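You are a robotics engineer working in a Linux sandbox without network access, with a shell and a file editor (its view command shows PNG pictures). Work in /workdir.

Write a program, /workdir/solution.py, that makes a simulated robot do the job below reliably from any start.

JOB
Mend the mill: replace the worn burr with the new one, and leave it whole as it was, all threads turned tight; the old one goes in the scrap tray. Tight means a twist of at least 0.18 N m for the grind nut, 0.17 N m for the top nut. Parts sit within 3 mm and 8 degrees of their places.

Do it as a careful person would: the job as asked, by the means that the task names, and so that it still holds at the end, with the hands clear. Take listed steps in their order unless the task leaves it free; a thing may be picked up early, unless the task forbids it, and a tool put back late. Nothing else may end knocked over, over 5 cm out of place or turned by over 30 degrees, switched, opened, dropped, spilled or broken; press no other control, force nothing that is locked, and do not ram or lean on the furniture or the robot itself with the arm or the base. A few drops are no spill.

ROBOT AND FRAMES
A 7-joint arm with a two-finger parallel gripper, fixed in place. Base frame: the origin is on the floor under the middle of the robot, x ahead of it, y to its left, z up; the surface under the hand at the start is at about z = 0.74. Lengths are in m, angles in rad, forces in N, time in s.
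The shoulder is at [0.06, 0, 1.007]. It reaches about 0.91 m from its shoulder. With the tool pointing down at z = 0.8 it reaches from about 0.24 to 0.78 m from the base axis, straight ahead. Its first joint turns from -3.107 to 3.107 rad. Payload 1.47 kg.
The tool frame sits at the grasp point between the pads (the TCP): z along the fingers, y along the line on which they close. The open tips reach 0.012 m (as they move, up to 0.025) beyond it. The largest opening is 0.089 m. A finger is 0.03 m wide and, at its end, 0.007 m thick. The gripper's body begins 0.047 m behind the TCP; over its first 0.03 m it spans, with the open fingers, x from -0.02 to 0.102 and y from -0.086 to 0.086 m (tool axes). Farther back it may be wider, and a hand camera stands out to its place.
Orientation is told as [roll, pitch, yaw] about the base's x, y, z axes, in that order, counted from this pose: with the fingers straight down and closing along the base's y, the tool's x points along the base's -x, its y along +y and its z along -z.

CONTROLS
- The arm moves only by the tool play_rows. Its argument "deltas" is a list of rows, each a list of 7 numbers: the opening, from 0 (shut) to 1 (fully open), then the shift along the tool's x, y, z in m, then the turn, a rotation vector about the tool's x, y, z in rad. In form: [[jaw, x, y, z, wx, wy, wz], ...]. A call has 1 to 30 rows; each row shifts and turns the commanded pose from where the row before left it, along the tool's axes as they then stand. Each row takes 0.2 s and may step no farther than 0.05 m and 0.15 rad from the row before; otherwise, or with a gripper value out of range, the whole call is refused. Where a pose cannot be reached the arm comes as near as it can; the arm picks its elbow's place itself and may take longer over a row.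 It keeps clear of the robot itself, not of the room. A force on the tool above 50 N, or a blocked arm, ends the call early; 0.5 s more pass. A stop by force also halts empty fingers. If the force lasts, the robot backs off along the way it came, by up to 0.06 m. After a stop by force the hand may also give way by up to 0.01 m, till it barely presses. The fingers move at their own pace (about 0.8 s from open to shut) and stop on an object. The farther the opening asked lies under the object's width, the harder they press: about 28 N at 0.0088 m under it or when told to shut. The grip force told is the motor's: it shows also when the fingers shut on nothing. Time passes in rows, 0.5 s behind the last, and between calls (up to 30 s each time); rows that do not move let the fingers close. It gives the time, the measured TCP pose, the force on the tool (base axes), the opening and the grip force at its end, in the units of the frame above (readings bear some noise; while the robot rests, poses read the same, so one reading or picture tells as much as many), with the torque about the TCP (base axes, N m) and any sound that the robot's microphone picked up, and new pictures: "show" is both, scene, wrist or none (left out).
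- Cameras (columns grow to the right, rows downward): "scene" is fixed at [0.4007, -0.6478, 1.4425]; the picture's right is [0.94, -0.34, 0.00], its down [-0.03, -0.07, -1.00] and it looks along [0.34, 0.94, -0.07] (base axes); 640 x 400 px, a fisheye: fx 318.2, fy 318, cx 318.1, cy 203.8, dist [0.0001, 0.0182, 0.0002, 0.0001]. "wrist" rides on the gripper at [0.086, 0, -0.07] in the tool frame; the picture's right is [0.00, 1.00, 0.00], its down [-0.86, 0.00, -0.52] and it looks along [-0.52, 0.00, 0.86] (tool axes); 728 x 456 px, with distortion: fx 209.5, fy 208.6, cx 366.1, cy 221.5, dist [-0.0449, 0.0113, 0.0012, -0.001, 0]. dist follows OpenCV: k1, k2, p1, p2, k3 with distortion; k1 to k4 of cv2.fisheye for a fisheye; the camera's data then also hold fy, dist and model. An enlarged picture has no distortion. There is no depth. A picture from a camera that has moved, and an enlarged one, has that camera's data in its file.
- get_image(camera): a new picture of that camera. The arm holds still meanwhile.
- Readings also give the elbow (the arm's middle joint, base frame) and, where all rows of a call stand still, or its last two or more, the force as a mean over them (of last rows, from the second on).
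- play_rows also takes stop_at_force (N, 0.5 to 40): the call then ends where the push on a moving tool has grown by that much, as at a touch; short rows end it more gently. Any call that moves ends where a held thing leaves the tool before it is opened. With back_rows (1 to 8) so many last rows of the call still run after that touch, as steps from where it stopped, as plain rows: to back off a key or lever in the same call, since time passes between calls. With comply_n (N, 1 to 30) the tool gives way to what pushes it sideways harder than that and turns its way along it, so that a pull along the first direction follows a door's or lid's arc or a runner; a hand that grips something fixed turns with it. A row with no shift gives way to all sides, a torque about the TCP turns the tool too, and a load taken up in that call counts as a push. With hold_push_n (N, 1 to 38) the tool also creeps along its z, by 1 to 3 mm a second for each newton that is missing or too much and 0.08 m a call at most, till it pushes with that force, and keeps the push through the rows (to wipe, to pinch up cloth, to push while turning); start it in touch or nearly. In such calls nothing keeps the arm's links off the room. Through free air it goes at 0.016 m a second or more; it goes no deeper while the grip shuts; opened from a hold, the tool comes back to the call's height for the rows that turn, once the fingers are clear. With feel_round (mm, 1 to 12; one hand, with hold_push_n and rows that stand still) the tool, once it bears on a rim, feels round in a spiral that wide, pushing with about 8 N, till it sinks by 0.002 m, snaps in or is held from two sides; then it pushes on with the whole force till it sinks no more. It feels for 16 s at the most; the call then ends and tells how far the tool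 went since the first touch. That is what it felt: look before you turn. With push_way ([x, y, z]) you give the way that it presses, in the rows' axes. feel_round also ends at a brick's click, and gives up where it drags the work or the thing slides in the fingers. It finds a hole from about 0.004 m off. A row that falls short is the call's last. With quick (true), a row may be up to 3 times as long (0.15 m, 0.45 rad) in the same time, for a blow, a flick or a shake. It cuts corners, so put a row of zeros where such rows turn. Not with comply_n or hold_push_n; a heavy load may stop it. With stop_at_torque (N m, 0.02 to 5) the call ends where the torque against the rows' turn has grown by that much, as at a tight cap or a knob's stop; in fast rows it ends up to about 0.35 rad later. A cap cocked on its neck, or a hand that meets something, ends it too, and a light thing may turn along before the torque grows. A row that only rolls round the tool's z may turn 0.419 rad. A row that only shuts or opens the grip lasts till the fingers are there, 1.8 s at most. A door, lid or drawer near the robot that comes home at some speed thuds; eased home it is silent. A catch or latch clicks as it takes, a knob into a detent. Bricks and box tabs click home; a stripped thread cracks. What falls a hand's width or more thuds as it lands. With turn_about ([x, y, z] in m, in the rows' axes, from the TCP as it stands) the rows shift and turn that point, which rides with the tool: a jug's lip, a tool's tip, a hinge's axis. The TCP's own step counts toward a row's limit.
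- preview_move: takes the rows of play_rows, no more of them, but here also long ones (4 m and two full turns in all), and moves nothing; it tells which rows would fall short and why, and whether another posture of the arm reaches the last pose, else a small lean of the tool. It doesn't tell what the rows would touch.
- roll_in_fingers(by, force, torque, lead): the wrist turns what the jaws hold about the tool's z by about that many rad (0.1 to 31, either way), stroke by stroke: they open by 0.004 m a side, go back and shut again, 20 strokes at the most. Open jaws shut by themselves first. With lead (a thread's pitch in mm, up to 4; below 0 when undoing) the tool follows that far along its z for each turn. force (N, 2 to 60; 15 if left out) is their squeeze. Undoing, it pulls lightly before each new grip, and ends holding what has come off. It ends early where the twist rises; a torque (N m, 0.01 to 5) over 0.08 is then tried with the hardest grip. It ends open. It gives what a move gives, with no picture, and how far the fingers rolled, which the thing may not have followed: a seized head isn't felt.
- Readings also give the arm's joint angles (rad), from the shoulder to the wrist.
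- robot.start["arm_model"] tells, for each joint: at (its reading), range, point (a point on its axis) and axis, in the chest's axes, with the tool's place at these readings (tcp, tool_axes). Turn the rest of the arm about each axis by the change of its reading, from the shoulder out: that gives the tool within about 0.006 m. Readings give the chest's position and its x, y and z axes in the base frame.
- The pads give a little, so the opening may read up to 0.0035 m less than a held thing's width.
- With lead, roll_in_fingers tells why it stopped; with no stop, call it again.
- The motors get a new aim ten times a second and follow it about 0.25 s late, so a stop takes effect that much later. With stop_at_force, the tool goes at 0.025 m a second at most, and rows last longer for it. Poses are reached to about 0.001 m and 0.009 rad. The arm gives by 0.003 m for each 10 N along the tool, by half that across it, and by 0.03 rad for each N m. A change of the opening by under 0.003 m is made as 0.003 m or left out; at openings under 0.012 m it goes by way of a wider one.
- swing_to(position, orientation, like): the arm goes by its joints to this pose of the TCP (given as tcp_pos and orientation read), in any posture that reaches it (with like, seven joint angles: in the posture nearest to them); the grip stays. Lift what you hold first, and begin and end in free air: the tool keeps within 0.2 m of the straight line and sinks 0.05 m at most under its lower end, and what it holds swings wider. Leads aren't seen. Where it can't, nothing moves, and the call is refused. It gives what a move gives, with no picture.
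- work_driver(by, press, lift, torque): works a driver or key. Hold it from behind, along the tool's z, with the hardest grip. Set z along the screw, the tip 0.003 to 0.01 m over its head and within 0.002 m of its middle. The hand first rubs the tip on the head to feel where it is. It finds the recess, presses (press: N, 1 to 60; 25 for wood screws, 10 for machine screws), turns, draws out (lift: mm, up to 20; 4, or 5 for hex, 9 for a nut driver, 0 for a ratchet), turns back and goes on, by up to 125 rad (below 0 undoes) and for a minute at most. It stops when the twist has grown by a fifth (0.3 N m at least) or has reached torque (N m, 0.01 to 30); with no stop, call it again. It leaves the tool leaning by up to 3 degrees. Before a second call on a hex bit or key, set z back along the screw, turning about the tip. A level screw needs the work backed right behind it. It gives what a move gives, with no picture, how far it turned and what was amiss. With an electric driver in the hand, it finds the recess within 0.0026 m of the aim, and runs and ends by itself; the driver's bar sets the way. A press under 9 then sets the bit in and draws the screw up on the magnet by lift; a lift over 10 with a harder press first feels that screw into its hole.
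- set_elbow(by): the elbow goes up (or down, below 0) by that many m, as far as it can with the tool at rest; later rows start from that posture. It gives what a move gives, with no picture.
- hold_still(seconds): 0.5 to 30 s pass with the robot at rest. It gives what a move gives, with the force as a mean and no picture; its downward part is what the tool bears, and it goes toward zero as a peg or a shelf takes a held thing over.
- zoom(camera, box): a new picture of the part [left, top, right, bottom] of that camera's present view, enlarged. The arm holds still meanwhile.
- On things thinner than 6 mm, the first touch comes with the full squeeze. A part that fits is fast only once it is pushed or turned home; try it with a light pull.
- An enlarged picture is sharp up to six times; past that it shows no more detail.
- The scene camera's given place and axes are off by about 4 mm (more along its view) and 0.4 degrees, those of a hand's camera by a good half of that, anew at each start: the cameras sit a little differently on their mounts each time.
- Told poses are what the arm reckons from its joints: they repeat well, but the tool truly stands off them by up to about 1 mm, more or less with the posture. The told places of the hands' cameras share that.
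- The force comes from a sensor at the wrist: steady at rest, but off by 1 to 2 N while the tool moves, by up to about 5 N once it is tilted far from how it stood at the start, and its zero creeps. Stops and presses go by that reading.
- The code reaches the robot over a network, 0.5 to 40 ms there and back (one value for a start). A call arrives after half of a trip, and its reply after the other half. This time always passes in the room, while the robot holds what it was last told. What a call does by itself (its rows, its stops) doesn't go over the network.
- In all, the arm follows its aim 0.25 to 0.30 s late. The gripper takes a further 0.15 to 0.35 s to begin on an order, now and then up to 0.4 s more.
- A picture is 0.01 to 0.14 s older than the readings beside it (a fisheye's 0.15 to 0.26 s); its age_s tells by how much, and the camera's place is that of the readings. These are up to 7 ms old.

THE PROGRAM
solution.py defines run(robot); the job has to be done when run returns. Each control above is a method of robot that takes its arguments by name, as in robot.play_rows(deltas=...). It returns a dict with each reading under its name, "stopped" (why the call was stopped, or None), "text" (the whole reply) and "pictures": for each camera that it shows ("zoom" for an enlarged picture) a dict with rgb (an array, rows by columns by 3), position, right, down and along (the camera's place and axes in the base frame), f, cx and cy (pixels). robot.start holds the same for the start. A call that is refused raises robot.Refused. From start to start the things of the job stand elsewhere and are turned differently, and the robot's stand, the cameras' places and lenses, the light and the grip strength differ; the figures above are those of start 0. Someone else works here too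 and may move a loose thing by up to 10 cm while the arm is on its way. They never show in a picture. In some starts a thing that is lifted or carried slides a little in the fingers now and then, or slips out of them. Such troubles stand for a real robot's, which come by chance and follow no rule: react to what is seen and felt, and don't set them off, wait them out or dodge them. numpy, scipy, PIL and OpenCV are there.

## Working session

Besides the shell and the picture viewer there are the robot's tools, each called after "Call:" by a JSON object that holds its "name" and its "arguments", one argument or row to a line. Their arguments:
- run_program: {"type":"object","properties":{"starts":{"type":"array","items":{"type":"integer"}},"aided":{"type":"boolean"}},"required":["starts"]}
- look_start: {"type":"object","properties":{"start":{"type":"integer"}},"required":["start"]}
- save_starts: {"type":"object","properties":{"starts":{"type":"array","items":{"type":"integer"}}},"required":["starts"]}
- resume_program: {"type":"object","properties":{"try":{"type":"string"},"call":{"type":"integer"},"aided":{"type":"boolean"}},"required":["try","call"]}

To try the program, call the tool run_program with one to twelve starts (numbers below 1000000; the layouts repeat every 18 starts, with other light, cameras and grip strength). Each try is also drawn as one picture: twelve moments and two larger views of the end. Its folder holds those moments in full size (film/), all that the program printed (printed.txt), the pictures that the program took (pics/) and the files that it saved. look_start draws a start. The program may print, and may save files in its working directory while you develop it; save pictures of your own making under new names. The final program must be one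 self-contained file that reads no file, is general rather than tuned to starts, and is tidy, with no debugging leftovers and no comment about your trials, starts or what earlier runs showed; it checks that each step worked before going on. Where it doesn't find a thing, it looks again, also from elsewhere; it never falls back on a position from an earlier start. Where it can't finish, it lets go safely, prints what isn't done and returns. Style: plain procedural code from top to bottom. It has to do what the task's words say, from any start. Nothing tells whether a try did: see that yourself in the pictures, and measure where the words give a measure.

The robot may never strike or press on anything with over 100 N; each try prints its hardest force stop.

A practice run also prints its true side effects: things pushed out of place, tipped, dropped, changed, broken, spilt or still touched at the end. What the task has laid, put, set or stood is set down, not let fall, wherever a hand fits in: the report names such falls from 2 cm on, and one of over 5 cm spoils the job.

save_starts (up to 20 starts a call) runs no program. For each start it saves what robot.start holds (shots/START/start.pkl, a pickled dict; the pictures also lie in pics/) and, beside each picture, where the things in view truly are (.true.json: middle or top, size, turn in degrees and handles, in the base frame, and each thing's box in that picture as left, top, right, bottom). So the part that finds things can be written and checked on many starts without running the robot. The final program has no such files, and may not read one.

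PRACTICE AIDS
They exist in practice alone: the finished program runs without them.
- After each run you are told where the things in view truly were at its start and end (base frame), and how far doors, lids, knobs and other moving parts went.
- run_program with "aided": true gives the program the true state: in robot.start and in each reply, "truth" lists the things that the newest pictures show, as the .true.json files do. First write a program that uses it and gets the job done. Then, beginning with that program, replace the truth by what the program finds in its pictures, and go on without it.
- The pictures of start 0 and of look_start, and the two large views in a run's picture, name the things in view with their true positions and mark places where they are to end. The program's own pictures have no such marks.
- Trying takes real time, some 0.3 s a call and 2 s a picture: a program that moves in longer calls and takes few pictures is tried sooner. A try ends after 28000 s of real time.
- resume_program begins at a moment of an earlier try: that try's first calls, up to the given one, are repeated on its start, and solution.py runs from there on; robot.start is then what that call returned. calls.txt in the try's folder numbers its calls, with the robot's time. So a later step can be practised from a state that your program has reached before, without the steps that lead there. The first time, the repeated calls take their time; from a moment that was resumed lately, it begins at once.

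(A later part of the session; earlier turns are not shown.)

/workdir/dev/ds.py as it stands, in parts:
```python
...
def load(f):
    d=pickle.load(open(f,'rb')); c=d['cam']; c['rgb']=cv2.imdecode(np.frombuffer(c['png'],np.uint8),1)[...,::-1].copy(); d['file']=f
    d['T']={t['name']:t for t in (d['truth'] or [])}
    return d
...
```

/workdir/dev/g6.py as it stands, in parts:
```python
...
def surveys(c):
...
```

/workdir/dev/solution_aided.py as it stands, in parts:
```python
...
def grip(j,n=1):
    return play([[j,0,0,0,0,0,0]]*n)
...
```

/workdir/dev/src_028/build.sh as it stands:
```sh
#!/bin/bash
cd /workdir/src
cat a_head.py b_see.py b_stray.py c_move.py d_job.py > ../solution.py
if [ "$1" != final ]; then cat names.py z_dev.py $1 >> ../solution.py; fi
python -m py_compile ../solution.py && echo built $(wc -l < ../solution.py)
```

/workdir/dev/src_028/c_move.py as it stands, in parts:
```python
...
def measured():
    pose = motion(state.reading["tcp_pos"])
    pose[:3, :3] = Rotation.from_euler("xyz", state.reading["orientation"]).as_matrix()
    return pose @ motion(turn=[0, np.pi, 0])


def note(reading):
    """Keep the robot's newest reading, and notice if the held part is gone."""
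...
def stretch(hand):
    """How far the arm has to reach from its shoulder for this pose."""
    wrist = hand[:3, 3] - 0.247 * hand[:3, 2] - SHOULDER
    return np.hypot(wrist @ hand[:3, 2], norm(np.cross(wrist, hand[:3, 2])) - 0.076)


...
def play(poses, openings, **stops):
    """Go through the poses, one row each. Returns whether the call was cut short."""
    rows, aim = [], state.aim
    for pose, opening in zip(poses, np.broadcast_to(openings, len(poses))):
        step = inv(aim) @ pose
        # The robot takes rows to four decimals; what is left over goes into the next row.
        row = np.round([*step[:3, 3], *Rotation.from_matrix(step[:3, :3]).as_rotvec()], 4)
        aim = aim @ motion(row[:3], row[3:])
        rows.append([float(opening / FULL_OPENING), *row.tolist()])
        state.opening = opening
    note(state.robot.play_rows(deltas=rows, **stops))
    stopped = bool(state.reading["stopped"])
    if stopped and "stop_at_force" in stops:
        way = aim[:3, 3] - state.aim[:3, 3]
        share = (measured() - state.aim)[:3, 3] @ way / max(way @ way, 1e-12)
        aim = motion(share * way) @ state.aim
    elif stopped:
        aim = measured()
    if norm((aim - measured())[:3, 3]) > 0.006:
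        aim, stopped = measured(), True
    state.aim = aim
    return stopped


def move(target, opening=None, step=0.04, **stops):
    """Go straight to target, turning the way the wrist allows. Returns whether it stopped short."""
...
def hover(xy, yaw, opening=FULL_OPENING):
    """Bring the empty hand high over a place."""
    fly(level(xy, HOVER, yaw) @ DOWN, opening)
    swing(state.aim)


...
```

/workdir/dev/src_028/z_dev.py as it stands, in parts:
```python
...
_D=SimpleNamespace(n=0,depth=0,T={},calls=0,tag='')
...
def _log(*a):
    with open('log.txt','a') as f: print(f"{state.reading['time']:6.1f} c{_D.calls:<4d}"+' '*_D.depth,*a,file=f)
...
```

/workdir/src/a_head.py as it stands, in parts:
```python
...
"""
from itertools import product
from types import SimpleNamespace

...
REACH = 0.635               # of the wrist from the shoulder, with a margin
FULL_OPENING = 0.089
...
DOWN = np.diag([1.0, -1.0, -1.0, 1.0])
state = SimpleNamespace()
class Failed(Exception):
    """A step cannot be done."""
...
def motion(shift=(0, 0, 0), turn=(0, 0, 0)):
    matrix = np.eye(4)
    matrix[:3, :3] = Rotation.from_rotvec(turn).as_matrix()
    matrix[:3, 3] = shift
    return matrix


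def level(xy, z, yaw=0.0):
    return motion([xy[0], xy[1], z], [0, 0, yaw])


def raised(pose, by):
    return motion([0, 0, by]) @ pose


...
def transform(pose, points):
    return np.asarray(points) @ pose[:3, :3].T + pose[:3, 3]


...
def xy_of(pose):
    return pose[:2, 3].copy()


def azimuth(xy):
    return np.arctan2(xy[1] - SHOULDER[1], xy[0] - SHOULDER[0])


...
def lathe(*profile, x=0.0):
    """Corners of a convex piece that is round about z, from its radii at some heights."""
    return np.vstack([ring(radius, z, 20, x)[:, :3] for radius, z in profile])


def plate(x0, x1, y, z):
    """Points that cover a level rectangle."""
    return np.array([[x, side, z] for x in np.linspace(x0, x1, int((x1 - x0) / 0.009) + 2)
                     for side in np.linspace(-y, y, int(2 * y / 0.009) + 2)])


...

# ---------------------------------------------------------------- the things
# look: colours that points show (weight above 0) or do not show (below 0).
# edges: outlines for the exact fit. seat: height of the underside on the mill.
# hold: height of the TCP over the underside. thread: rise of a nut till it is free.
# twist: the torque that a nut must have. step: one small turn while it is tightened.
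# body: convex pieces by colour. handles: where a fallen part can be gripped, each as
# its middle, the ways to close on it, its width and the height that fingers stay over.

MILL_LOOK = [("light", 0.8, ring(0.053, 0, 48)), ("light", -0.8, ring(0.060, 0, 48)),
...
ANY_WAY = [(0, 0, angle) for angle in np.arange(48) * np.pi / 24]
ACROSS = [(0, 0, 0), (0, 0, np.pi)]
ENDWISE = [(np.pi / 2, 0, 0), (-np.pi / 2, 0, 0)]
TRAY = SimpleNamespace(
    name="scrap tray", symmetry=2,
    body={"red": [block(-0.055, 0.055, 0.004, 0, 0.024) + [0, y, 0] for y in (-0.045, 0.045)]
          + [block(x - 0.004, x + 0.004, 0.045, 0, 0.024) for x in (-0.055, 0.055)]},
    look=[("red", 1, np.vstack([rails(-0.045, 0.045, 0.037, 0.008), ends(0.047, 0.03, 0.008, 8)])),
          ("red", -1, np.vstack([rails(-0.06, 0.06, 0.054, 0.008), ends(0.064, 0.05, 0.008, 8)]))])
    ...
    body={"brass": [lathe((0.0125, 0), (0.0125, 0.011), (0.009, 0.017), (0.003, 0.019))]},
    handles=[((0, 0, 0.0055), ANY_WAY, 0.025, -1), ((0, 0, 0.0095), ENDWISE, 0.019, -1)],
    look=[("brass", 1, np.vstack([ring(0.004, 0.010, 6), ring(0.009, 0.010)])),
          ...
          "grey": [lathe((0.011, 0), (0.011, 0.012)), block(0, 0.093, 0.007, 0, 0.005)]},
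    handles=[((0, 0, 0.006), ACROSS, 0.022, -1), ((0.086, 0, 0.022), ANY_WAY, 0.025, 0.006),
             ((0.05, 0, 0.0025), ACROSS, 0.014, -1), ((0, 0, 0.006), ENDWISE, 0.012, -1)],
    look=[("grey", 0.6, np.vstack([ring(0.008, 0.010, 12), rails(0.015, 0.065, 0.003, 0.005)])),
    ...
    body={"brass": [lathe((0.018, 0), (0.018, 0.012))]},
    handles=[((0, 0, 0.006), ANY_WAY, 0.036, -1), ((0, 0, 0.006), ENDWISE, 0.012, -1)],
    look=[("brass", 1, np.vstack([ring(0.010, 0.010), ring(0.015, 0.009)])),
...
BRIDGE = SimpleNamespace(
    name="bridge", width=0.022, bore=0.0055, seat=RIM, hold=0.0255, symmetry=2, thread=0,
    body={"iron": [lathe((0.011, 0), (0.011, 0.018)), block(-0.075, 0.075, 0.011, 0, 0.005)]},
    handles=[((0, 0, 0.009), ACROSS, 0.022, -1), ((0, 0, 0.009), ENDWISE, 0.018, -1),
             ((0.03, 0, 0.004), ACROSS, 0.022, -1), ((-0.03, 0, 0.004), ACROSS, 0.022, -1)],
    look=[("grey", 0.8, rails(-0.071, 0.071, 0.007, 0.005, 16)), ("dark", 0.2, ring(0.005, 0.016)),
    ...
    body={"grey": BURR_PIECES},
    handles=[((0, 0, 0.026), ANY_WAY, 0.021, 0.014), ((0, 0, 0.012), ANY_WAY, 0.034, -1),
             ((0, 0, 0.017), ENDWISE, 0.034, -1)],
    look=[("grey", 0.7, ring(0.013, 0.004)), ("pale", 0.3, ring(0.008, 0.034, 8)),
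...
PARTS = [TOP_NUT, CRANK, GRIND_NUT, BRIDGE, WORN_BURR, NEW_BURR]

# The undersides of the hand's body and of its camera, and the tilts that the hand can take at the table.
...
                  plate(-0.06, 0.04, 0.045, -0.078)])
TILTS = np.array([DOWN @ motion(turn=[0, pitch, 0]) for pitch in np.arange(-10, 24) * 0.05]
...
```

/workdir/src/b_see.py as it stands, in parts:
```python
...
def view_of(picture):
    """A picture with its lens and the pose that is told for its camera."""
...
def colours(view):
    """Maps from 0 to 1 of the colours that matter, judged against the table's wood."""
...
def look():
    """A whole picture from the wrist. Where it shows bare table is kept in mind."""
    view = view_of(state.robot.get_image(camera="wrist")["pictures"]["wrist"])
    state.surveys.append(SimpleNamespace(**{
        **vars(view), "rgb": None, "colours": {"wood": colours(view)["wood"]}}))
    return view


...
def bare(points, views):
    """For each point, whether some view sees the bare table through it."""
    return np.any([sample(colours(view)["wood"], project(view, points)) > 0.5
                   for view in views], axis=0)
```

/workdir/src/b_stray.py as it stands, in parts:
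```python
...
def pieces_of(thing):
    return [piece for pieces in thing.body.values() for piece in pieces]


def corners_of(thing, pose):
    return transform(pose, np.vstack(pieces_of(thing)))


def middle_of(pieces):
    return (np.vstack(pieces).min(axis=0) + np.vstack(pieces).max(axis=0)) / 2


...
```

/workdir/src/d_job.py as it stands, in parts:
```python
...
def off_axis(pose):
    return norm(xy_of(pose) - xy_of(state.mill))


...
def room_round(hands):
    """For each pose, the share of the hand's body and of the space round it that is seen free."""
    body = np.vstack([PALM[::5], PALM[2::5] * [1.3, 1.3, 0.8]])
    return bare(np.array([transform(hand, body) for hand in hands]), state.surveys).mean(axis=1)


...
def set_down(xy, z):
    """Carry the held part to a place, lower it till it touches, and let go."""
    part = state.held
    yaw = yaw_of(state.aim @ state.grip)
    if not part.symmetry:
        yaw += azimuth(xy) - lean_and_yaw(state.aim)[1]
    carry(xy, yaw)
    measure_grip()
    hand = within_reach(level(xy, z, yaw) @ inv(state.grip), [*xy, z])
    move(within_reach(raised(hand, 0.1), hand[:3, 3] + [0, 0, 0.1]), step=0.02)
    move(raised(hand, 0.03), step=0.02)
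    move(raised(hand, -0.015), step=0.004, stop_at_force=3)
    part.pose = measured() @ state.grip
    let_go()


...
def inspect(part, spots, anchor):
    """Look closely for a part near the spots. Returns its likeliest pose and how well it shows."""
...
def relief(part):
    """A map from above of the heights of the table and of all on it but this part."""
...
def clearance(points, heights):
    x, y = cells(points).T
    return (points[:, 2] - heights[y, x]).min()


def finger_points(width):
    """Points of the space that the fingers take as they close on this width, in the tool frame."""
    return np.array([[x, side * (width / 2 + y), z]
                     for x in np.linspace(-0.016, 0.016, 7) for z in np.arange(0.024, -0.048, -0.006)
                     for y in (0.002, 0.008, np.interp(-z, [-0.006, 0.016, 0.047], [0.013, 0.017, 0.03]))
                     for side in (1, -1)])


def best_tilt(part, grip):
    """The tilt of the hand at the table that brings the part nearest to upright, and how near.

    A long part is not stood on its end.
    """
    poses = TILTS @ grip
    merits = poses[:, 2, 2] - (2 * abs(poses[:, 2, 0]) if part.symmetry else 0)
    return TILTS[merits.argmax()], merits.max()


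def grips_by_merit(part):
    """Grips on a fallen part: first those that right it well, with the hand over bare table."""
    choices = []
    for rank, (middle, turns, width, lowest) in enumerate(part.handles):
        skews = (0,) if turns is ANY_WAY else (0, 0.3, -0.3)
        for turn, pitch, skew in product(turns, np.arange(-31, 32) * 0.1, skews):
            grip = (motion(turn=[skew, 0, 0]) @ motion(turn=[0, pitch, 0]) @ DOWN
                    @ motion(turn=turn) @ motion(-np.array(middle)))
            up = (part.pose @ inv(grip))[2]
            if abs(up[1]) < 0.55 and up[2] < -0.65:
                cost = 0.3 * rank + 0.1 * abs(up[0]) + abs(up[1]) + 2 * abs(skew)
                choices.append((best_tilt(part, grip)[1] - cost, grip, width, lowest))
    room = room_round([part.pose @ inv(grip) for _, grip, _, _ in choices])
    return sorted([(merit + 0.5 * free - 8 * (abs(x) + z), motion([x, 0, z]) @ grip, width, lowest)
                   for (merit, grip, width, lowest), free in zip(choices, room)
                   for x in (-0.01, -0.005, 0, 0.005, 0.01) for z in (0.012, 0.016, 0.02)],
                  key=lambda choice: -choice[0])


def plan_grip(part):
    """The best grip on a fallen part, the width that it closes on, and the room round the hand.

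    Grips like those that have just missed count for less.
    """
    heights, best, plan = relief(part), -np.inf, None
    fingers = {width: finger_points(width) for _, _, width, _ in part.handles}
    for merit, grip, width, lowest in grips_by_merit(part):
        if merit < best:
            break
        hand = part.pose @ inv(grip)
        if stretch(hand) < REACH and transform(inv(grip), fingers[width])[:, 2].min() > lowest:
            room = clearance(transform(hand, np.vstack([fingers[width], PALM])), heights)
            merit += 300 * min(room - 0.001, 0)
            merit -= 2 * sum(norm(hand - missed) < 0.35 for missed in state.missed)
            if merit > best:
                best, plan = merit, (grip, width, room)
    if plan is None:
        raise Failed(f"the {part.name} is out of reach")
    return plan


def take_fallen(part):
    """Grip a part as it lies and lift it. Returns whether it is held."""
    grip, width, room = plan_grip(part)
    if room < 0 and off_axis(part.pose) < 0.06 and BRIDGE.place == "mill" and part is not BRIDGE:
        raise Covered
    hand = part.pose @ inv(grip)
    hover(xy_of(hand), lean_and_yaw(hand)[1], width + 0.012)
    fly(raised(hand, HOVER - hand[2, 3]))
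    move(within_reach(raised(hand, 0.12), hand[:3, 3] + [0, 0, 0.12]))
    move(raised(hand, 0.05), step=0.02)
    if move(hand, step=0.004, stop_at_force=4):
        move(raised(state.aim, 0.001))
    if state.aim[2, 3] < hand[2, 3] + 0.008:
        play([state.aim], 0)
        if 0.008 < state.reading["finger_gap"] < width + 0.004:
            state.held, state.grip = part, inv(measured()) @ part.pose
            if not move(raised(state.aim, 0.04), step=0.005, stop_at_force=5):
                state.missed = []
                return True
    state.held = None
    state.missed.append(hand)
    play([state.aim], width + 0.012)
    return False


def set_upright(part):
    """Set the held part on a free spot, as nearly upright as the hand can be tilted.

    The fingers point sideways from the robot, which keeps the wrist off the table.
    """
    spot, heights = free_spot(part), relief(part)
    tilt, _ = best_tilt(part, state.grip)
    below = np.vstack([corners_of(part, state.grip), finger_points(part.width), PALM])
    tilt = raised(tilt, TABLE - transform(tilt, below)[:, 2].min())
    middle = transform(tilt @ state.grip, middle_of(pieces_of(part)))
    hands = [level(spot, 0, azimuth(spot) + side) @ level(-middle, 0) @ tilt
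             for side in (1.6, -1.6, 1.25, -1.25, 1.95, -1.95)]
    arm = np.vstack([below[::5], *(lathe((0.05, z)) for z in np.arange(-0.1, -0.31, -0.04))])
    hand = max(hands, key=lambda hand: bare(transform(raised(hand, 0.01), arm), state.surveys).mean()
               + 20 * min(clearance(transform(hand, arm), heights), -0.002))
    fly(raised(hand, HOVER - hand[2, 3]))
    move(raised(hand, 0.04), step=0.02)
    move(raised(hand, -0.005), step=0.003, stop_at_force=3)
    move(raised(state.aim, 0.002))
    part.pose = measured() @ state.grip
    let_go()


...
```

View /workdir/runs/029_start206/film.png

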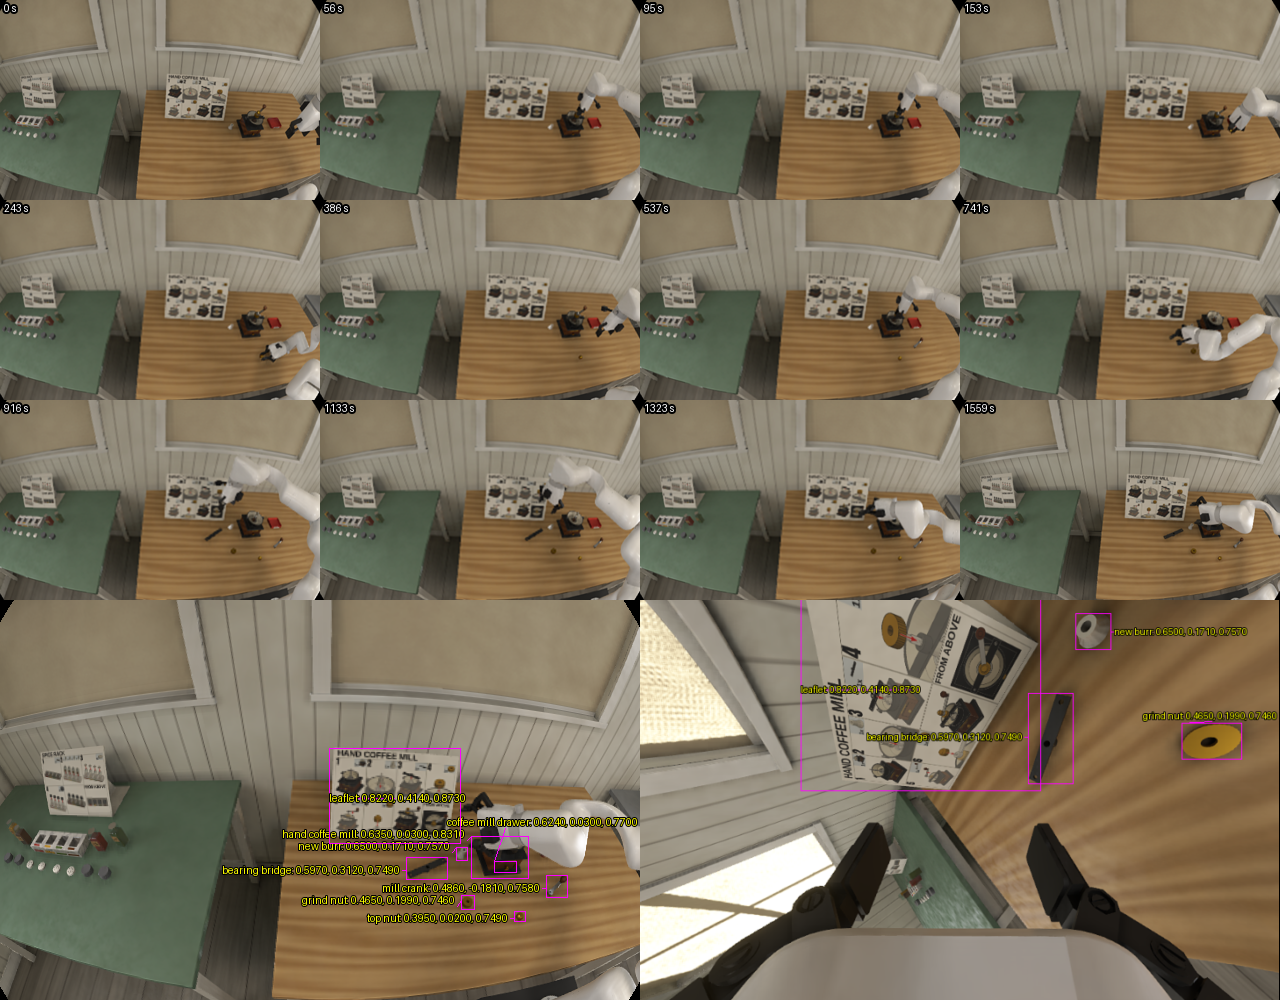

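```bash
cd /workdir/src; python - <<'E'
def sub(f,a,b,n=1):
    s=open(f).read(); assert s.count(a)==n,(f,a,s.count(a))
    open(f,'w').write(s.replace(a,b))
sub('c_move.py','''    part = state.held
    if part and state.opening == 0 and reading["finger_gap"] < 0.007:
''','''    part = state.held
    gone = reading["finger_gap"] < 0.007 or "left the tool" in (reading["stopped"] or "")
    if part and state.opening == 0 and gone:
''')
sub('a_head.py','''                 + [DOWN @ motion(turn=[lean, 0, 0]) for lean in (-0.8, 0.8)])''',
'''                 + [level((0, 0), 0, np.pi / 2) @ DOWN @ motion(turn=[lean, 0, 0])
                    for lean in (-1.05, 1.05)])''')
sub('d_job.py','''    below = np.vstack([corners_of(part, state.grip), finger_points(part.width), PALM])
''','''    below = np.vstack([corners_of(part, state.grip), finger_points(part.width)])
''')
sub('d_job.py','''    arm = np.vstack([below[::5], *(lathe((0.05, z)) for z in np.arange(-0.1, -0.31, -0.04))])
''','''    arm = np.vstack([below[::5], PALM[::5], *(lathe((0.05, z)) for z in np.arange(-0.1, -0.31, -0.04))])
''')
E
cat > x_flip.py <<'E'

import glob
def _restore(d,upto):
    state.mount=np.eye(4); state.surveys=[]; state.missed=[]
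    for f in sorted(glob.glob(f'/workdir/runs/{d}/v*.pkl'))[:upto]:
        q=pickle.load(open(f,'rb'))
        for t in q['truth'] or []: _D.T[t['name']]={**t,'n':0}
        if q['cam'].get('dist') is not None:
            c=q['cam']; c['rgb']=cv2.imdecode(np.frombuffer(c['png'],np.uint8),1)[...,::-1].copy(); v=view_of(c)
            state.surveys.append(SimpleNamespace(**{**vars(v),'rgb':None,'colours':{'wood':colours(v)['wood']}}))
    state.mount=q['mount']; state.mill=q['mill']
    for p in PARTS+[TRAY]:
        t=_D.T[{'crank':'mill crank','bridge':'bearing bridge','scrap tray':'mill scrap'}.get(p.name,p.name)]
        c=np.array(t.get('centre',t.get('top'))); p.pose=level(c,c[2],np.radians(t['yaw']))@motion(-middle_of(pieces_of(p))); p.place='table'
def _begin(robot,d,upto):
    state.robot,state.reading=robot,robot.start
    state.aim,state.opening,state.held=measured(),FULL_OPENING,None
    _restore(d,upto)
    state.lens=view_of(robot.get_image(camera='wrist')['pictures']['wrist']); state.lens.camera=inv(measured())@state.lens.camera
def _tb(tag,name='bearing bridge'):
    _D.tag=tag; look(); t=_D.T[name]; _log('TRUTH',tag,t['centre'],'tilt',t['tilt'],'yaw',t['yaw'],'tcp',state.reading['tcp_pos'],'F',state.reading['force']); return t
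_V={}
_lg0=let_go
def let_go():
    if not _V: return _lg0()
    part,state.held=state.held,None
    _tb('held'); play([state.aim],part.width+_V['open']); note(state.robot.hold_still(seconds=0.6)); _tb('opened')
    back=-state.aim[:3,2].copy()
    if _V['flat']: back[2]=0; back/=norm(back)
    move(motion(back*0.045)@state.aim,step=_V['step']); note(state.robot.hold_still(seconds=1)); _tb('back')
def _experiment(robot):
    global TILTS
    _begin(robot,'029_start206',101); p=BRIDGE; H=list(p.handles)
    for lean,shallow,flat,step in _VARIANTS:
        for k in range(4):
            _V.clear(); hover(xy_of(p.pose),azimuth(xy_of(p.pose))); t=_tb('now')
            p.pose,_=inspect(p,[np.array(t['centre'][:2])],middle_of(pieces_of(p)))
            TILTS[-2:]=[level((0,0),0,np.pi/2)@DOWN@motion(turn=[s*lean,0,0]) for s in (-1,1)]
            p.handles=[((0,0,0.002),ACROSS,0.022,-1)] if shallow and t['tilt']>135 else H
            _log('VARIANT',lean,shallow,flat,step,'from',t['tilt'])
            if not take_fallen(p): continue
            if t['tilt']<135: state.grip=state.grip@motion([0,0,0.018],[np.pi,0,0])
            _V.update(open=0.014,flat=flat,step=step); set_upright(p)
            if t['tilt']>135: break
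E
cat > /tmp/v.py <<'E'

_VARIANTS=[(1.05,0,0,0.02),(1.05,1,1,0.02),(1.25,0,1,0.045)]
E
./build.sh "/tmp/v.py x_flip.py"
```

```text
built 1650
```

Call:
{"name": "resume_program", "arguments": {
  "try": "029_start206",
  "call": 473,
  "aided": true
}}

```text
start 206: the program ran to its end; ended at 897 s after 109 calls; force stops 0; side effects: none; picture: runs/030_start206/film.png
truly, at the start (base frame, m): new burr middle [0.65, 0.171, 0.757], turned 149.0 degrees; bearing bridge middle [0.635, 0.03, 0.874], turned -90.0 degrees; mill crank middle [0.66, -0.006, 0.917], turned -55.0 degrees; grind nut middle [0.635, 0.03, 0.889], turned -90.0 degrees; top nut middle [0.635, 0.03, 0.92], turned -90.0 degrees; worn burr middle [0.635, 0.03, 0.848], turned -90.0 degrees; mill scrap top [0.665, -0.23, 0.744], turned -90.0 degrees
truly, at the end (base frame, m): new burr middle [0.65, 0.171, 0.757], turned 149.0 degrees; bearing bridge middle [0.558, 0.333, 0.751], turned -151.0 degrees; mill crank middle [0.486, -0.181, 0.758], turned -63.0 degrees; grind nut middle [0.465, 0.199, 0.746], turned 4.0 degrees; top nut middle [0.395, 0.02, 0.749], turned -159.0 degrees; worn burr middle [0.653, -0.004, 0.848], turned -85.0 degrees; mill scrap top [0.665, -0.23, 0.744], turned -90.0 degrees; leaflet middle [0.822, 0.414, 0.873], turned -94.0 degrees; coffee mill drawer middle [0.642, -0.004, 0.77], slid to 0.0 (shut 0.0, open 0.06); hand coffee mill middle [0.653, -0.003, 0.831], turned -85.0 degrees
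truly, parts that move: coffee mill drawer slides from 0 (shut) to 60 (open) mm: 0 at the start, 0 to 0 on the way, 0 at the end
```

```bash
cd /workdir; cat runs/030_start206/log.txt | cut -c1-200; grep -E "set_upright" runs/030_start206/moves.txt | sed -E 's/play_rows//; s/: the force on the tool.*//; s/set_upright_//' | cut -c1-250
```

```text
 716.8 c4    TRUTH now [0.571, 0.279, 0.749] tilt 180 yaw -175.0 tcp [0.5713, 0.2786, 1.0302] F [-0.7, 0.0, 0.9]
 733.9 c16   = inspect bridge,..,[0.0, 0.0, 0.009] -> (<0.5715,0.2777,0.7589 y5.1 t3.8>,0.5761)
 733.9 c16   VARIANT 1.05 0 0 0.02 from 180
 733.9 c16   > take_fallen bridge
 733.9 c16    = plan_grip bridge -> (<0.0004,0.0000,0.0110 y-0.0 t2.4>,0.022,0.003757)
 752.1 c24   > set_upright bridge
 752.1 c24    = free_spot bridge -> [0.5752, 0.2993]
 767.5 c30    TRUTH held [0.573, 0.303, 0.762] tilt 121 yaw 30.0 tcp [0.5825, 0.2866, 0.7728] F [-0.1, 0.1, -0.7]
 770.0 c33    TRUTH opened [0.565, 0.317, 0.749] tilt 180 yaw 35.0 tcp [0.5846, 0.2861, 0.7757] F [-0.4, -0.1, 1.9]
 772.7 c36    TRUTH back [0.565, 0.317, 0.749] tilt 180 yaw 35.0 tcp [0.6047, 0.2526, 0.7971] F [-0.1, 0.3, 0.4]
 780.8 c40   TRUTH now [0.565, 0.317, 0.749] tilt 180 yaw 35.0 tcp [0.5766, 0.296, 1.0309] F [-0.2, 0.1, 0.0]
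 798.0 c52   = inspect bridge,..,[0.0, 0.0, 0.009] -> (<0.5657,0.3161,0.7604 y34.6 t16.2>,0.6055)
 798.0 c52   VARIANT 1.05 1 1 0.02 from 180
 798.0 c52   > take_fallen bridge
 798.0 c52    = plan_grip bridge -> (<0.0001,0.0000,0.0140 y-0.0 t2.4>,0.022,0.003519)
 816.7 c60   > set_upright bridge
 816.7 c60    = free_spot bridge -> [0.5752, 0.2993]
 832.1 c66    TRUTH held [0.576, 0.297, 0.762] tilt 110 yaw -146.0 tcp [0.5633, 0.317, 0.7743] F [-0.3, 0.2, -0.6]
 834.6 c69    TRUTH opened [0.587, 0.28, 0.749] tilt 180 yaw -150.0 tcp [0.5642, 0.3167, 0.7756] F [0.7, -0.3, 3.1]
 837.3 c72    TRUTH back [0.587, 0.28, 0.749] tilt 180 yaw -150.0 tcp [0.5394, 0.3557, 0.7758] F [0.5, -0.3, 4.0]
 845.5 c76   TRUTH now [0.587, 0.28, 0.749] tilt 180 yaw -150.0 tcp [0.5712, 0.3049, 1.0304] F [0.2, 0.5, 0.3]
 862.7 c88   = inspect bridge,..,[0.0, 0.0, 0.009] -> (<0.5882,0.2787,0.7590 y29.7 t5.6>,0.6005)
 862.7 c88   VARIANT 1.25 0 1 0.045 from 180
 862.7 c88   > take_fallen bridge
 862.7 c88    = plan_grip bridge -> (<-0.0004,0.0000,0.0110 y-0.0 t2.4>,0.022,0.003333)
 880.1 c96   > set_upright bridge
 880.1 c96    = free_spot bridge -> [0.5752, 0.2993]
 892.4 c102   TRUTH held [0.575, 0.298, 0.781] tilt 106 yaw -150.0 tcp [0.5667, 0.3165, 0.7873] F [0.0, 0.2, -0.6]
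 894.6 c105   TRUTH opened [0.576, 0.3, 0.776] tilt 108 yaw -150.0 tcp [0.5678, 0.3159, 0.7891] F [0.6, -1.2, 3.1]
 896.9 c108   TRUTH back [0.558, 0.333, 0.751] tilt 90 yaw -151.0 tcp [0.545, 0.3563, 0.7888] F [-0.9, -1.1, 5.0]
 896.9 c109  END mill truth [0.653, -0.003] z0.74 y-85.0 t0 (v23) crank truth [0.466, -0.1418] z0.739 y-63.0 t1 (v23) top nut truth [0.395, 0.02] z0.74 y-159.0 t0 (v23) grind nut truth [0.465, 0.199] 
 755.1 c25 bridge  n12 {} p[0.5699, 0.2784, 1.0296] o[0.063, 0.037, -3.047] F[0.0, 0.2, -1.3] T[-0.02, 0.01, -0.03] gap0.022 q[0.513, 0.361, 0.021, 1.396, -0.082, 1.381, 0.456]  []
 759.9 c26 bridge  n21 {} p[0.5852, 0.2836, 1.0301] o[1.054, 0.0, 0.552] F[-0.4, 0.0, -0.5] T[-0.09, -0.06, -0.07] gap0.022 q[0.19, 0.686, -0.087, 1.162, 0.995, 1.799, 2.672]  []
 762.8 c27 bridge  n11 {} p[0.585, 0.284, 0.8136] o[1.052, -0.003, 0.553] F[-0.3, 0.2, -0.7] T[-0.07, -0.05, -0.05] gap0.022 q[0.232, 0.953, -0.11, 1.292, 1.009, 1.562, 2.351]  []
 766.8 c28 bridge  n16 {'stop_at_force': 3} p[0.5838, 0.2863, 0.7724] o[1.053, -0.003, 0.555] F[-0.1, 0.4, -0.7] T[-0.09, -0.04, -0.01] gap0.022 q[0.23, 1.037, -0.098, 1.258, 1.014, 1.525, 2.314] stopped in row 16
 767.5 c29 bridge  n1 {} p[0.5825, 0.2866, 0.7728] o[1.056, 0.0, 0.556] F[-0.1, 0.1, -0.7] T[-0.08, -0.03, -0.04] gap0.022 q[0.229, 1.037, -0.096, 1.26, 1.012, 1.529, 2.314]  []
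 819.7 c61 bridge  n11 {} p[0.5631, 0.3185, 1.0296] o[0.284, 0.035, -2.529] F[-0.2, 0.2, -1.1] T[-0.01, 0.0, -0.02] gap0.0228 q[0.679, 0.394, -0.005, 1.374, -0.29, 1.367, 0.122]  []
 824.8 c62 bridge  n23 {} p[0.5629, 0.3169, 1.0291] o[-1.049, 0.004, 0.557] F[-0.3, 0.8, -1.2] T[-0.02, 0.03, -0.07] gap0.0228 q[0.792, 0.634, 0.201, 1.253, -1.054, 1.773, -2.655]  []
 827.6 c63 bridge  n11 {} p[0.5638, 0.3176, 0.8125] o[-1.049, 0.0, 0.555] F[0.0, 0.3, -1.1] T[0.02, 0.04, -0.04] gap0.0228 q[0.78, 0.92, 0.176, 1.361, -1.079, 1.541, -2.337]  []
 831.4 c64 bridge  n16 {'stop_at_force': 3} p[0.5637, 0.317, 0.7723] o[-1.047, 0.002, 0.555] F[0.0, -0.4, 0.8] T[0.14, 0.12, -0.03] gap0.0228 q[0.784, 1.0, 0.168, 1.332, -1.089, 1.508, -2.297] stopped in row 16
 832.1 c65 bridge  n1 {} p[0.5633, 0.317, 0.7743] o[-1.049, 0.002, 0.555] F[-0.3, 0.2, -0.6] T[0.07, 0.05, -0.03] gap0.0228 q[0.784, 0.997, 0.168, 1.333, -1.087, 1.511, -2.297]  []
 883.3 c97 bridge  n12 {} p[0.5893, 0.278, 1.0291] o[-0.099, -0.024, -2.62] F[0.0, 0.5, -0.4] T[-0.08, 0.01, -0.03] gap0.0224 q[0.417, 0.469, 0.04, 1.23, 0.079, 1.473, -0.077]  []
 886.0 c98 bridge  n10 {} p[0.5662, 0.3163, 1.0293] o[1.253, 0.0, -2.644] F[0.0, 0.4, -0.9] T[0.05, 0.06, -0.09] gap0.0224 q[1.072, 0.77, -0.206, 1.161, -0.983, 1.794, 0.456]  []
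 888.7 c99 bridge  n11 {} p[0.567, 0.3167, 0.8102] o[1.251, 0.002, -2.644] F[0.5, 0.4, -0.1] T[0.12, 0.12, -0.14] gap0.0224 q[1.033, 1.1, -0.171, 1.169, -0.92, 1.613, 0.749]  []
 891.5 c100 bridge  n16 {'stop_at_force': 3} p[0.5668, 0.3165, 0.7853] o[1.248, 0.0, -2.644] F[-0.2, -0.4, 0.9] T[0.15, 0.13, -0.03] gap0.0224 q[1.028, 1.155, -0.168, 1.138, -0.913, 1.599, 0.768] stopped in row 11
 892.4 c101 bridge  n1 {} p[0.5667, 0.3165, 0.7873] o[1.251, 0.0, -2.644] F[0.0, 0.2, -0.6] T[0.09, 0.07, -0.07] gap0.0224 q[1.03, 1.152, -0.169, 1.14, -0.913, 1.602, 0.766]  []
```

View /workdir/runs/030_start206/film.png

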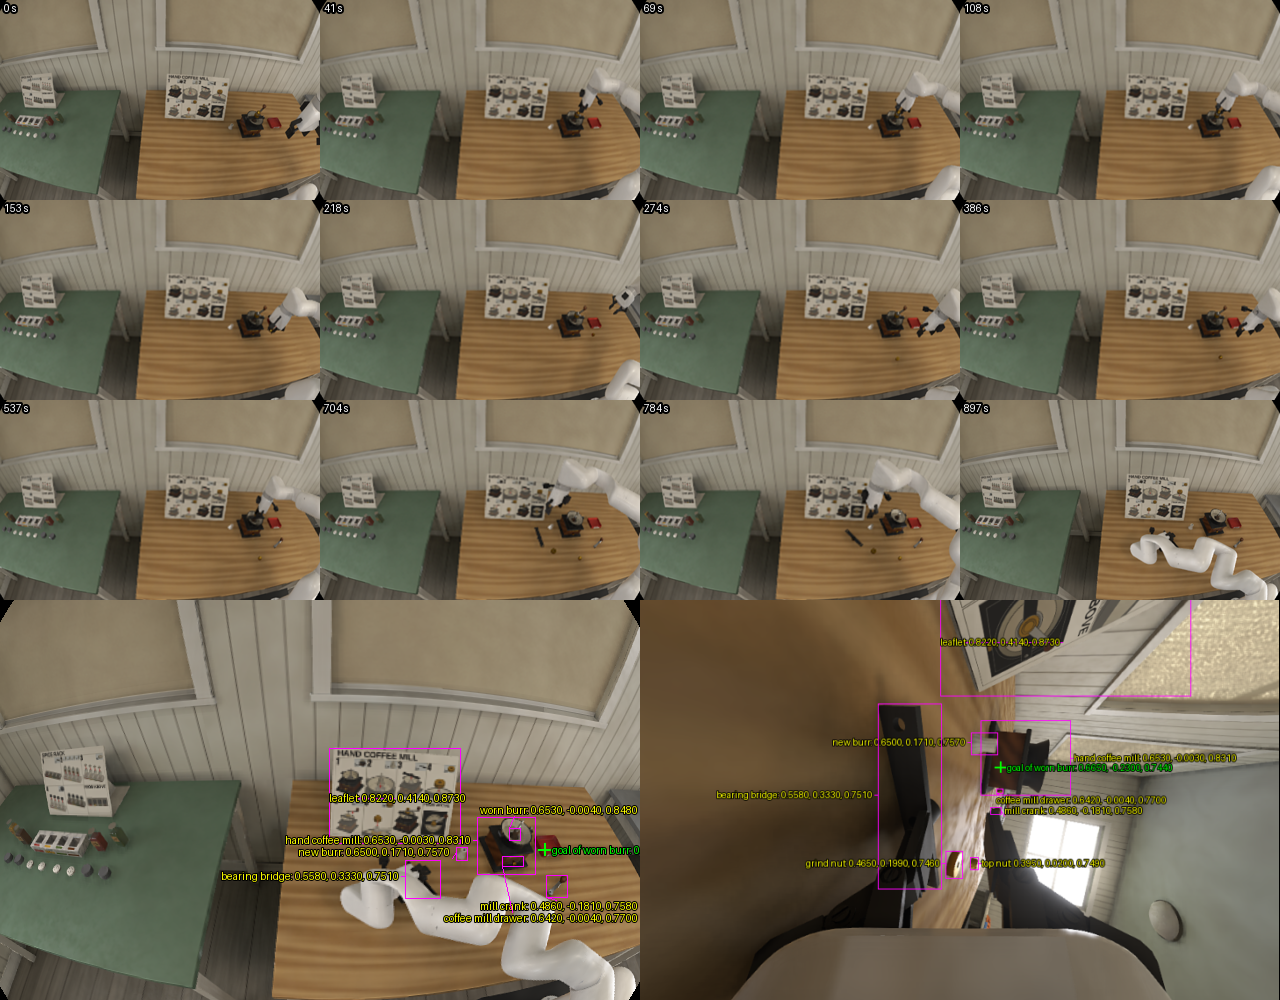

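```bash
cd /workdir/src; python - <<'E'
import pickle,glob
for f in sorted(glob.glob('../runs/030_start206/v*.pkl'))[:9]:
    print(f[-22:],[t['centre'] for t in pickle.load(open(f,'rb'))['truth'] if t['name']=='worn burr'])
def sub(f,a,b,n=1):
    s=open(f).read(); assert s.count(a)==n,(f,a,s.count(a))
    open(f,'w').write(s.replace(a,b))
sub('a_head.py','''

# ---------------------------------------------------------------- the things
''','''

def handle_at(middle, turns, width, depths=(0.012, 0.016, 0.02), lowest=-1):
    """A place where a fallen part can be gripped.

    turns are the ways to close on it, depths how far it may lie beyond the TCP, and
    lowest is the height on the part that the fingers have to stay over.
    """
    return SimpleNamespace(middle=np.array(middle), turns=turns, width=width, depths=depths,
                           lowest=lowest)


# ---------------------------------------------------------------- the things
''')
sub('a_head.py','''# body: convex pieces by colour. handles: where a fallen part can be gripped, each as
# its middle, the ways to close on it, its width and the height that fingers stay over.
''','''# body: convex pieces by colour. handles: for a fallen part, the best first.
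''')
sub('a_head.py','''handles=[((0, 0, 0.0055), ANY_WAY, 0.025, -1), ((0, 0, 0.0095), ENDWISE, 0.019, -1)],''',
'''handles=[handle_at((0, 0, 0.0055), ANY_WAY, 0.025), handle_at((0, 0, 0.0095), ENDWISE, 0.019)],''')
sub('a_head.py','''handles=[((0, 0, 0.006), ACROSS, 0.022, -1), ((0.086, 0, 0.022), ANY_WAY, 0.025, 0.006),
             ((0.05, 0, 0.0025), ACROSS, 0.014, -1), ((0, 0, 0.006), ENDWISE, 0.012, -1)],''',
'''handles=[handle_at((0, 0, 0.006), ACROSS, 0.022),
             handle_at((0.086, 0, 0.022), ANY_WAY, 0.025, lowest=0.006),
             handle_at((0.05, 0, 0.0025), ACROSS, 0.014), handle_at((0, 0, 0.006), ENDWISE, 0.012)],''')
sub('a_head.py','''handles=[((0, 0, 0.006), ANY_WAY, 0.036, -1), ((0, 0, 0.006), ENDWISE, 0.012, -1)],''',
'''handles=[handle_at((0, 0, 0.006), ANY_WAY, 0.036), handle_at((0, 0, 0.006), ENDWISE, 0.012)],''')
sub('a_head.py','''handles=[((0, 0, 0.009), ACROSS, 0.022, -1), ((0, 0, 0.009), ENDWISE, 0.018, -1),
             ((0.03, 0, 0.004), ACROSS, 0.022, -1), ((-0.03, 0, 0.004), ACROSS, 0.022, -1)],''',
'''handles=[handle_at((0, 0, 0.009), ACROSS, 0.022, [0.027]),
             handle_at((0, 0, 0.009), ENDWISE, 0.018, [0.025]),
             *(handle_at((x, 0, 0.004), ACROSS, 0.022, [0.02]) for x in (-0.03, 0.03))],''')
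sub('a_head.py','''handles=[((0, 0, 0.026), ANY_WAY, 0.021, 0.014), ((0, 0, 0.012), ANY_WAY, 0.034, -1),
             ((0, 0, 0.017), ENDWISE, 0.034, -1)],''',
'''handles=[handle_at((0, 0, 0.026), ANY_WAY, 0.021, lowest=0.014),
             handle_at((0, 0, 0.012), ANY_WAY, 0.034), handle_at((0, 0, 0.017), ENDWISE, 0.034)],''')
sub('a_head.py','''# The undersides of the hand's body and of its camera, and the tilts that the hand can take at the table.
PALM = np.vstack([plate(-0.021, 0.021, 0.086, -0.046), plate(0.03, 0.103, 0.022, -0.046),
                  plate(-0.06, 0.04, 0.045, -0.078)])
''','''# In the tool frame: the undersides of the hand's body and camera, and the space that the wrist needs.
PALM = np.vstack([plate(-0.021, 0.021, 0.086, -0.046), plate(0.03, 0.103, 0.022, -0.046),
                  plate(-0.06, 0.04, 0.045, -0.078)])
WRIST = lathe((0.05, -0.12), (0.05, -0.16), *product((0.05, 0.075, 0.1), (-0.2, -0.25, -0.3, -0.35)))
# The tilts that the hand can take at the table.
''')
sub('a_head.py','for lean in (-1.05, 1.05)','for lean in (-0.9, 0.9)')
s=open('d_job.py').read()
a=s.index('def grips_by_merit'); b=s.index('def take_fallen')
s=s[:a]+'''def grips_by_merit(part):
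    """Grips on a fallen part: first those that right it well, with the hand over bare table."""
    choices = []
    for rank, handle in enumerate(part.handles):
        skews = (0,) if handle.turns is ANY_WAY else (0, 0.3, -0.3)
        for turn, pitch, skew in product(handle.turns, np.arange(-31, 32) * 0.1, skews):
            grip = (motion(turn=[skew, 0, 0]) @ motion(turn=[0, pitch, 0]) @ DOWN
                    @ motion(turn=turn) @ motion(-handle.middle))
            up = (part.pose @ inv(grip))[2]
            if abs(up[1]) < 0.55 and up[2] < -0.65:
                cost = 0.3 * rank + 0.1 * abs(up[0]) + abs(up[1]) + 2 * abs(skew)
                choices.append((best_tilt(part, grip)[1] - cost, grip, handle))
    room = room_round([part.pose @ inv(grip) for _, grip, _ in choices])
    return sorted([(merit + 0.5 * free - 8 * (abs(x) + z), motion([x, 0, z]) @ grip, handle)
                   for (merit, grip, handle), free in zip(choices, room)
                   for x in (-0.01, -0.005, 0, 0.005, 0.01) for z in handle.depths],
                  key=lambda choice: -choice[0])


def plan_grip(part):
    """The best grip on a fallen part, the width that it closes on, and the room round the hand.

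    Grips like those that have just missed count for less.
    """
    heights, best, plan = relief(part), -np.inf, None
    for merit, grip, handle in grips_by_merit(part):
        if merit < best:
            break
        hand, fingers = part.pose @ inv(grip), finger_points(handle.width)
        if stretch(hand) < REACH and transform(inv(grip), fingers)[:, 2].min() > handle.lowest:
            room = clearance(transform(hand, np.vstack([fingers, PALM, WRIST])), heights)
            merit += 300 * min(room - 0.001, 0)
            merit -= 2 * sum(norm(hand - missed) < 0.35 for missed in state.missed)
            if merit > best:
                best, plan = merit, (grip, handle.width, room)
    if plan is None:
        raise Failed(f"the {part.name} is out of reach")
    return plan


'''+s[b:]
a=s.index('def finger_points'); b=s.index('def best_tilt')
s=s[:a]+'''@cache
'''+s[a:]
s=s.replace('''    arm = np.vstack([below[::5], PALM[::5], *(lathe((0.05, z)) for z in np.arange(-0.1, -0.31, -0.04))])
    hand = max(hands, key=lambda hand: bare(transform(raised(hand, 0.01), arm), state.surveys).mean()
               + 20 * min(clearance(transform(hand, arm), heights), -0.002))
''','''    arm = np.vstack([below[::5], PALM[::5], WRIST])
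    hand = max(hands, key=lambda hand: bare(transform(raised(hand, 0.01), arm), state.surveys).mean()
               + 20 * min(clearance(transform(hand, arm), heights), -0.002)
               + 3 * min(off_axis(hand @ motion([0, 0, -0.25])), 0.3) - (stretch(hand) > REACH))
''')
open('d_job.py','w').write(s)
sub('a_head.py','from itertools import product\n','from functools import cache\nfrom itertools import product\n')
s=open('x_flip.py').read()
s=s[:s.index('_V={}')]+'''_V={}
_lg0=let_go
def let_go():
    if not _V: return _lg0()
    part,state.held=state.held,None
    if _V['down']: move(raised(state.aim,-0.002))
    _tb('held'); play([state.aim],state.reading['finger_gap']+_V['open']); note(state.robot.hold_still(seconds=0.6)); _tb('opened')
    move(state.aim@motion([0,0,-0.045]),step=0.02); note(state.robot.hold_still(seconds=1)); _tb('back')
def _experiment(robot):
    _begin(robot,'029_start206',101); p=BRIDGE
    for lean,opn,down in _VARIANTS:
        _V.clear(); hover(xy_of(p.pose),azimuth(xy_of(p.pose))); t=_tb('now')
        p.pose,_=inspect(p,[np.array(t['centre'][:2])],middle_of(pieces_of(p)))
        TILTS[-2:]=[level((0,0),0,np.pi/2)@DOWN@motion(turn=[s*lean,0,0]) for s in (-1,1)]
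        _log('VARIANT',lean,opn,down,'from',t['tilt'])
        if not take_fallen(p): continue
        if t['tilt']<45:
            _log('FAKE'); state.grip=state.grip@motion([0,0,0.018],[np.pi,0,0]); TILTS[-2:]=[level((0,0),0,np.pi/2)@DOWN@motion(turn=[s*1.25,0,0]) for s in (-1,1)]
        _V.update(open=opn,down=down); set_upright(p)
'''
open('x_flip.py','w').write(s)
E
cat > /tmp/v.py <<'E'

_VARIANTS=[(0.9,0.014,0),(0.9,0.006,1),(0.9,0.006,1),(0.9,0.014,0)]
E
./build.sh "/tmp/v.py x_flip.py"
```

```text
030_start206/v001_.pkl [[0.635, 0.03, 0.848]]
_start206/v002_now.pkl [[0.635, 0.03, 0.848]]
_start206/v003_now.pkl [[0.635, 0.03, 0.848]]
_start206/v004_now.pkl [[0.635, 0.03, 0.848]]
_start206/v005_now.pkl [[0.635, 0.03, 0.848]]
start206/v006_held.pkl [[0.635, 0.029, 0.848]]
art206/v007_opened.pkl [[0.635, 0.029, 0.848]]
start206/v008_back.pkl [[0.653, -0.004, 0.848]]
_start206/v009_now.pkl [[0.653, -0.004, 0.848]]
built 1661
```

Call:
{"name": "resume_program", "arguments": {
  "try": "029_start206",
  "call": 473,
  "aided": true
}}

```text
start 206: the program ran to its end; ended at 964 s after 148 calls; force stops 0; side effects: none; picture: runs/031_start206/film.png
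truly, at the start (base frame, m): new burr middle [0.65, 0.171, 0.757], turned 149.0 degrees; bearing bridge middle [0.635, 0.03, 0.874], turned -90.0 degrees; mill crank middle [0.66, -0.006, 0.917], turned -55.0 degrees; grind nut middle [0.635, 0.03, 0.889], turned -90.0 degrees; top nut middle [0.635, 0.03, 0.92], turned -90.0 degrees; worn burr middle [0.635, 0.03, 0.848], turned -90.0 degrees; mill scrap top [0.665, -0.23, 0.744], turned -90.0 degrees
truly, at the end (base frame, m): new burr middle [0.65, 0.171, 0.757], turned 149.0 degrees; bearing bridge middle [0.579, 0.295, 0.749], turned -129.0 degrees; mill crank middle [0.486, -0.181, 0.758], turned -63.0 degrees; grind nut middle [0.465, 0.199, 0.746], turned 4.0 degrees; top nut middle [0.395, 0.02, 0.749], turned -159.0 degrees; worn burr middle [0.635, 0.03, 0.848], turned -90.0 degrees; mill scrap top [0.665, -0.23, 0.744], turned -90.0 degrees; leaflet middle [0.822, 0.414, 0.873], turned -94.0 degrees; coffee mill drawer middle [0.624, 0.03, 0.77], slid to 0.0 (shut 0.0, open 0.06); hand coffee mill middle [0.635, 0.03, 0.831], turned -90.0 degrees
truly, parts that move: coffee mill drawer slides from 0 (shut) to 60 (open) mm: 0 at the start, 0 to 0 on the way, 0 at the end
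```

```bash
cd /workdir; cat runs/031_start206/log.txt | grep -v '> ' | cut -c1-170
```

```text
 716.9 c4    TRUTH now [0.571, 0.279, 0.749] tilt 180 yaw -175.0 tcp [0.5707, 0.279, 1.0302] F [-0.4, 0.0, 0.6]
 734.0 c16   VARIANT 0.9 0.014 0 from 180
 767.1 c30    TRUTH held [0.576, 0.3, 0.756] tilt 129 yaw 53.0 tcp [0.5586, 0.3129, 0.7733] F [-0.1, 0.4, -0.6]
 769.4 c33    TRUTH opened [0.574, 0.302, 0.754] tilt 122 yaw 56.0 tcp [0.5588, 0.3131, 0.7736] F [1.2, 0.4, 2.6]
 772.1 c36    TRUTH back [0.566, 0.306, 0.751] tilt 90 yaw 59.0 tcp [0.5307, 0.3345, 0.8014] F [0.0, 0.1, 0.4]
 781.2 c40   TRUTH now [0.566, 0.306, 0.751] tilt 90 yaw 59.0 tcp [0.5693, 0.304, 1.0297] F [-0.2, 0.0, -0.1]
 798.5 c52   VARIANT 0.9 0.006 1 from 90
 834.9 c68    TRUTH held [0.578, 0.299, 0.754] tilt 35 yaw 52.0 tcp [0.5593, 0.3124, 0.7719] F [0.0, 0.5, -0.7]
 837.2 c71    TRUTH opened [0.577, 0.3, 0.753] tilt 27 yaw 52.0 tcp [0.5594, 0.3125, 0.7717] F [-0.1, 0.5, 0.1]
 839.9 c74    TRUTH back [0.574, 0.301, 0.749] tilt 0 yaw 52.0 tcp [0.5318, 0.3335, 0.7995] F [0.0, 0.1, 0.3]
 848.3 c78   TRUTH now [0.574, 0.301, 0.749] tilt 0 yaw 52.0 tcp [0.5706, 0.3028, 1.0304] F [0.0, 0.3, 0.3]
 865.6 c90   VARIANT 0.9 0.006 1 from 0
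 882.6 c98   FAKE
 897.4 c105   TRUTH held [0.576, 0.299, 0.777] tilt 73 yaw -148.0 tcp [0.5616, 0.3215, 0.7851] F [0.0, 0.3, -0.4]
 899.7 c108   TRUTH opened [0.583, 0.288, 0.749] tilt 0 yaw -149.0 tcp [0.5625, 0.3217, 0.7869] F [0.8, 0.2, 3.7]
 902.4 c111   TRUTH back [0.583, 0.288, 0.749] tilt 0 yaw -149.0 tcp [0.5388, 0.3578, 0.7992] F [0.2, 0.3, 0.6]
 910.5 c115  TRUTH now [0.583, 0.288, 0.749] tilt 0 yaw -149.0 tcp [0.5708, 0.3066, 1.0305] F [0.1, 0.4, 0.4]
 928.0 c127  VARIANT 0.9 0.014 0 from 0
 946.3 c135  FAKE
 958.7 c141   TRUTH held [0.575, 0.299, 0.777] tilt 69 yaw -132.0 tcp [0.5562, 0.3169, 0.7866] F [-0.1, 0.3, -0.7]
 961.0 c144   TRUTH opened [0.579, 0.295, 0.749] tilt 0 yaw -129.0 tcp [0.5583, 0.316, 0.7894] F [1.2, -0.6, 3.1]
 963.7 c147   TRUTH back [0.579, 0.295, 0.749] tilt 0 yaw -129.0 tcp [0.5245, 0.3448, 0.8012] F [0.0, 0.4, 0.5]
 963.7 c148  END mill truth [0.635, 0.03] z0.74 y-90.0 t0 (v30) crank truth [0.466, -0.1418] z0.739 y-63.0 t1 (v30) top nut truth [0.395, 0.02] z0.74 y-159.0 t0 (v30) gri
```

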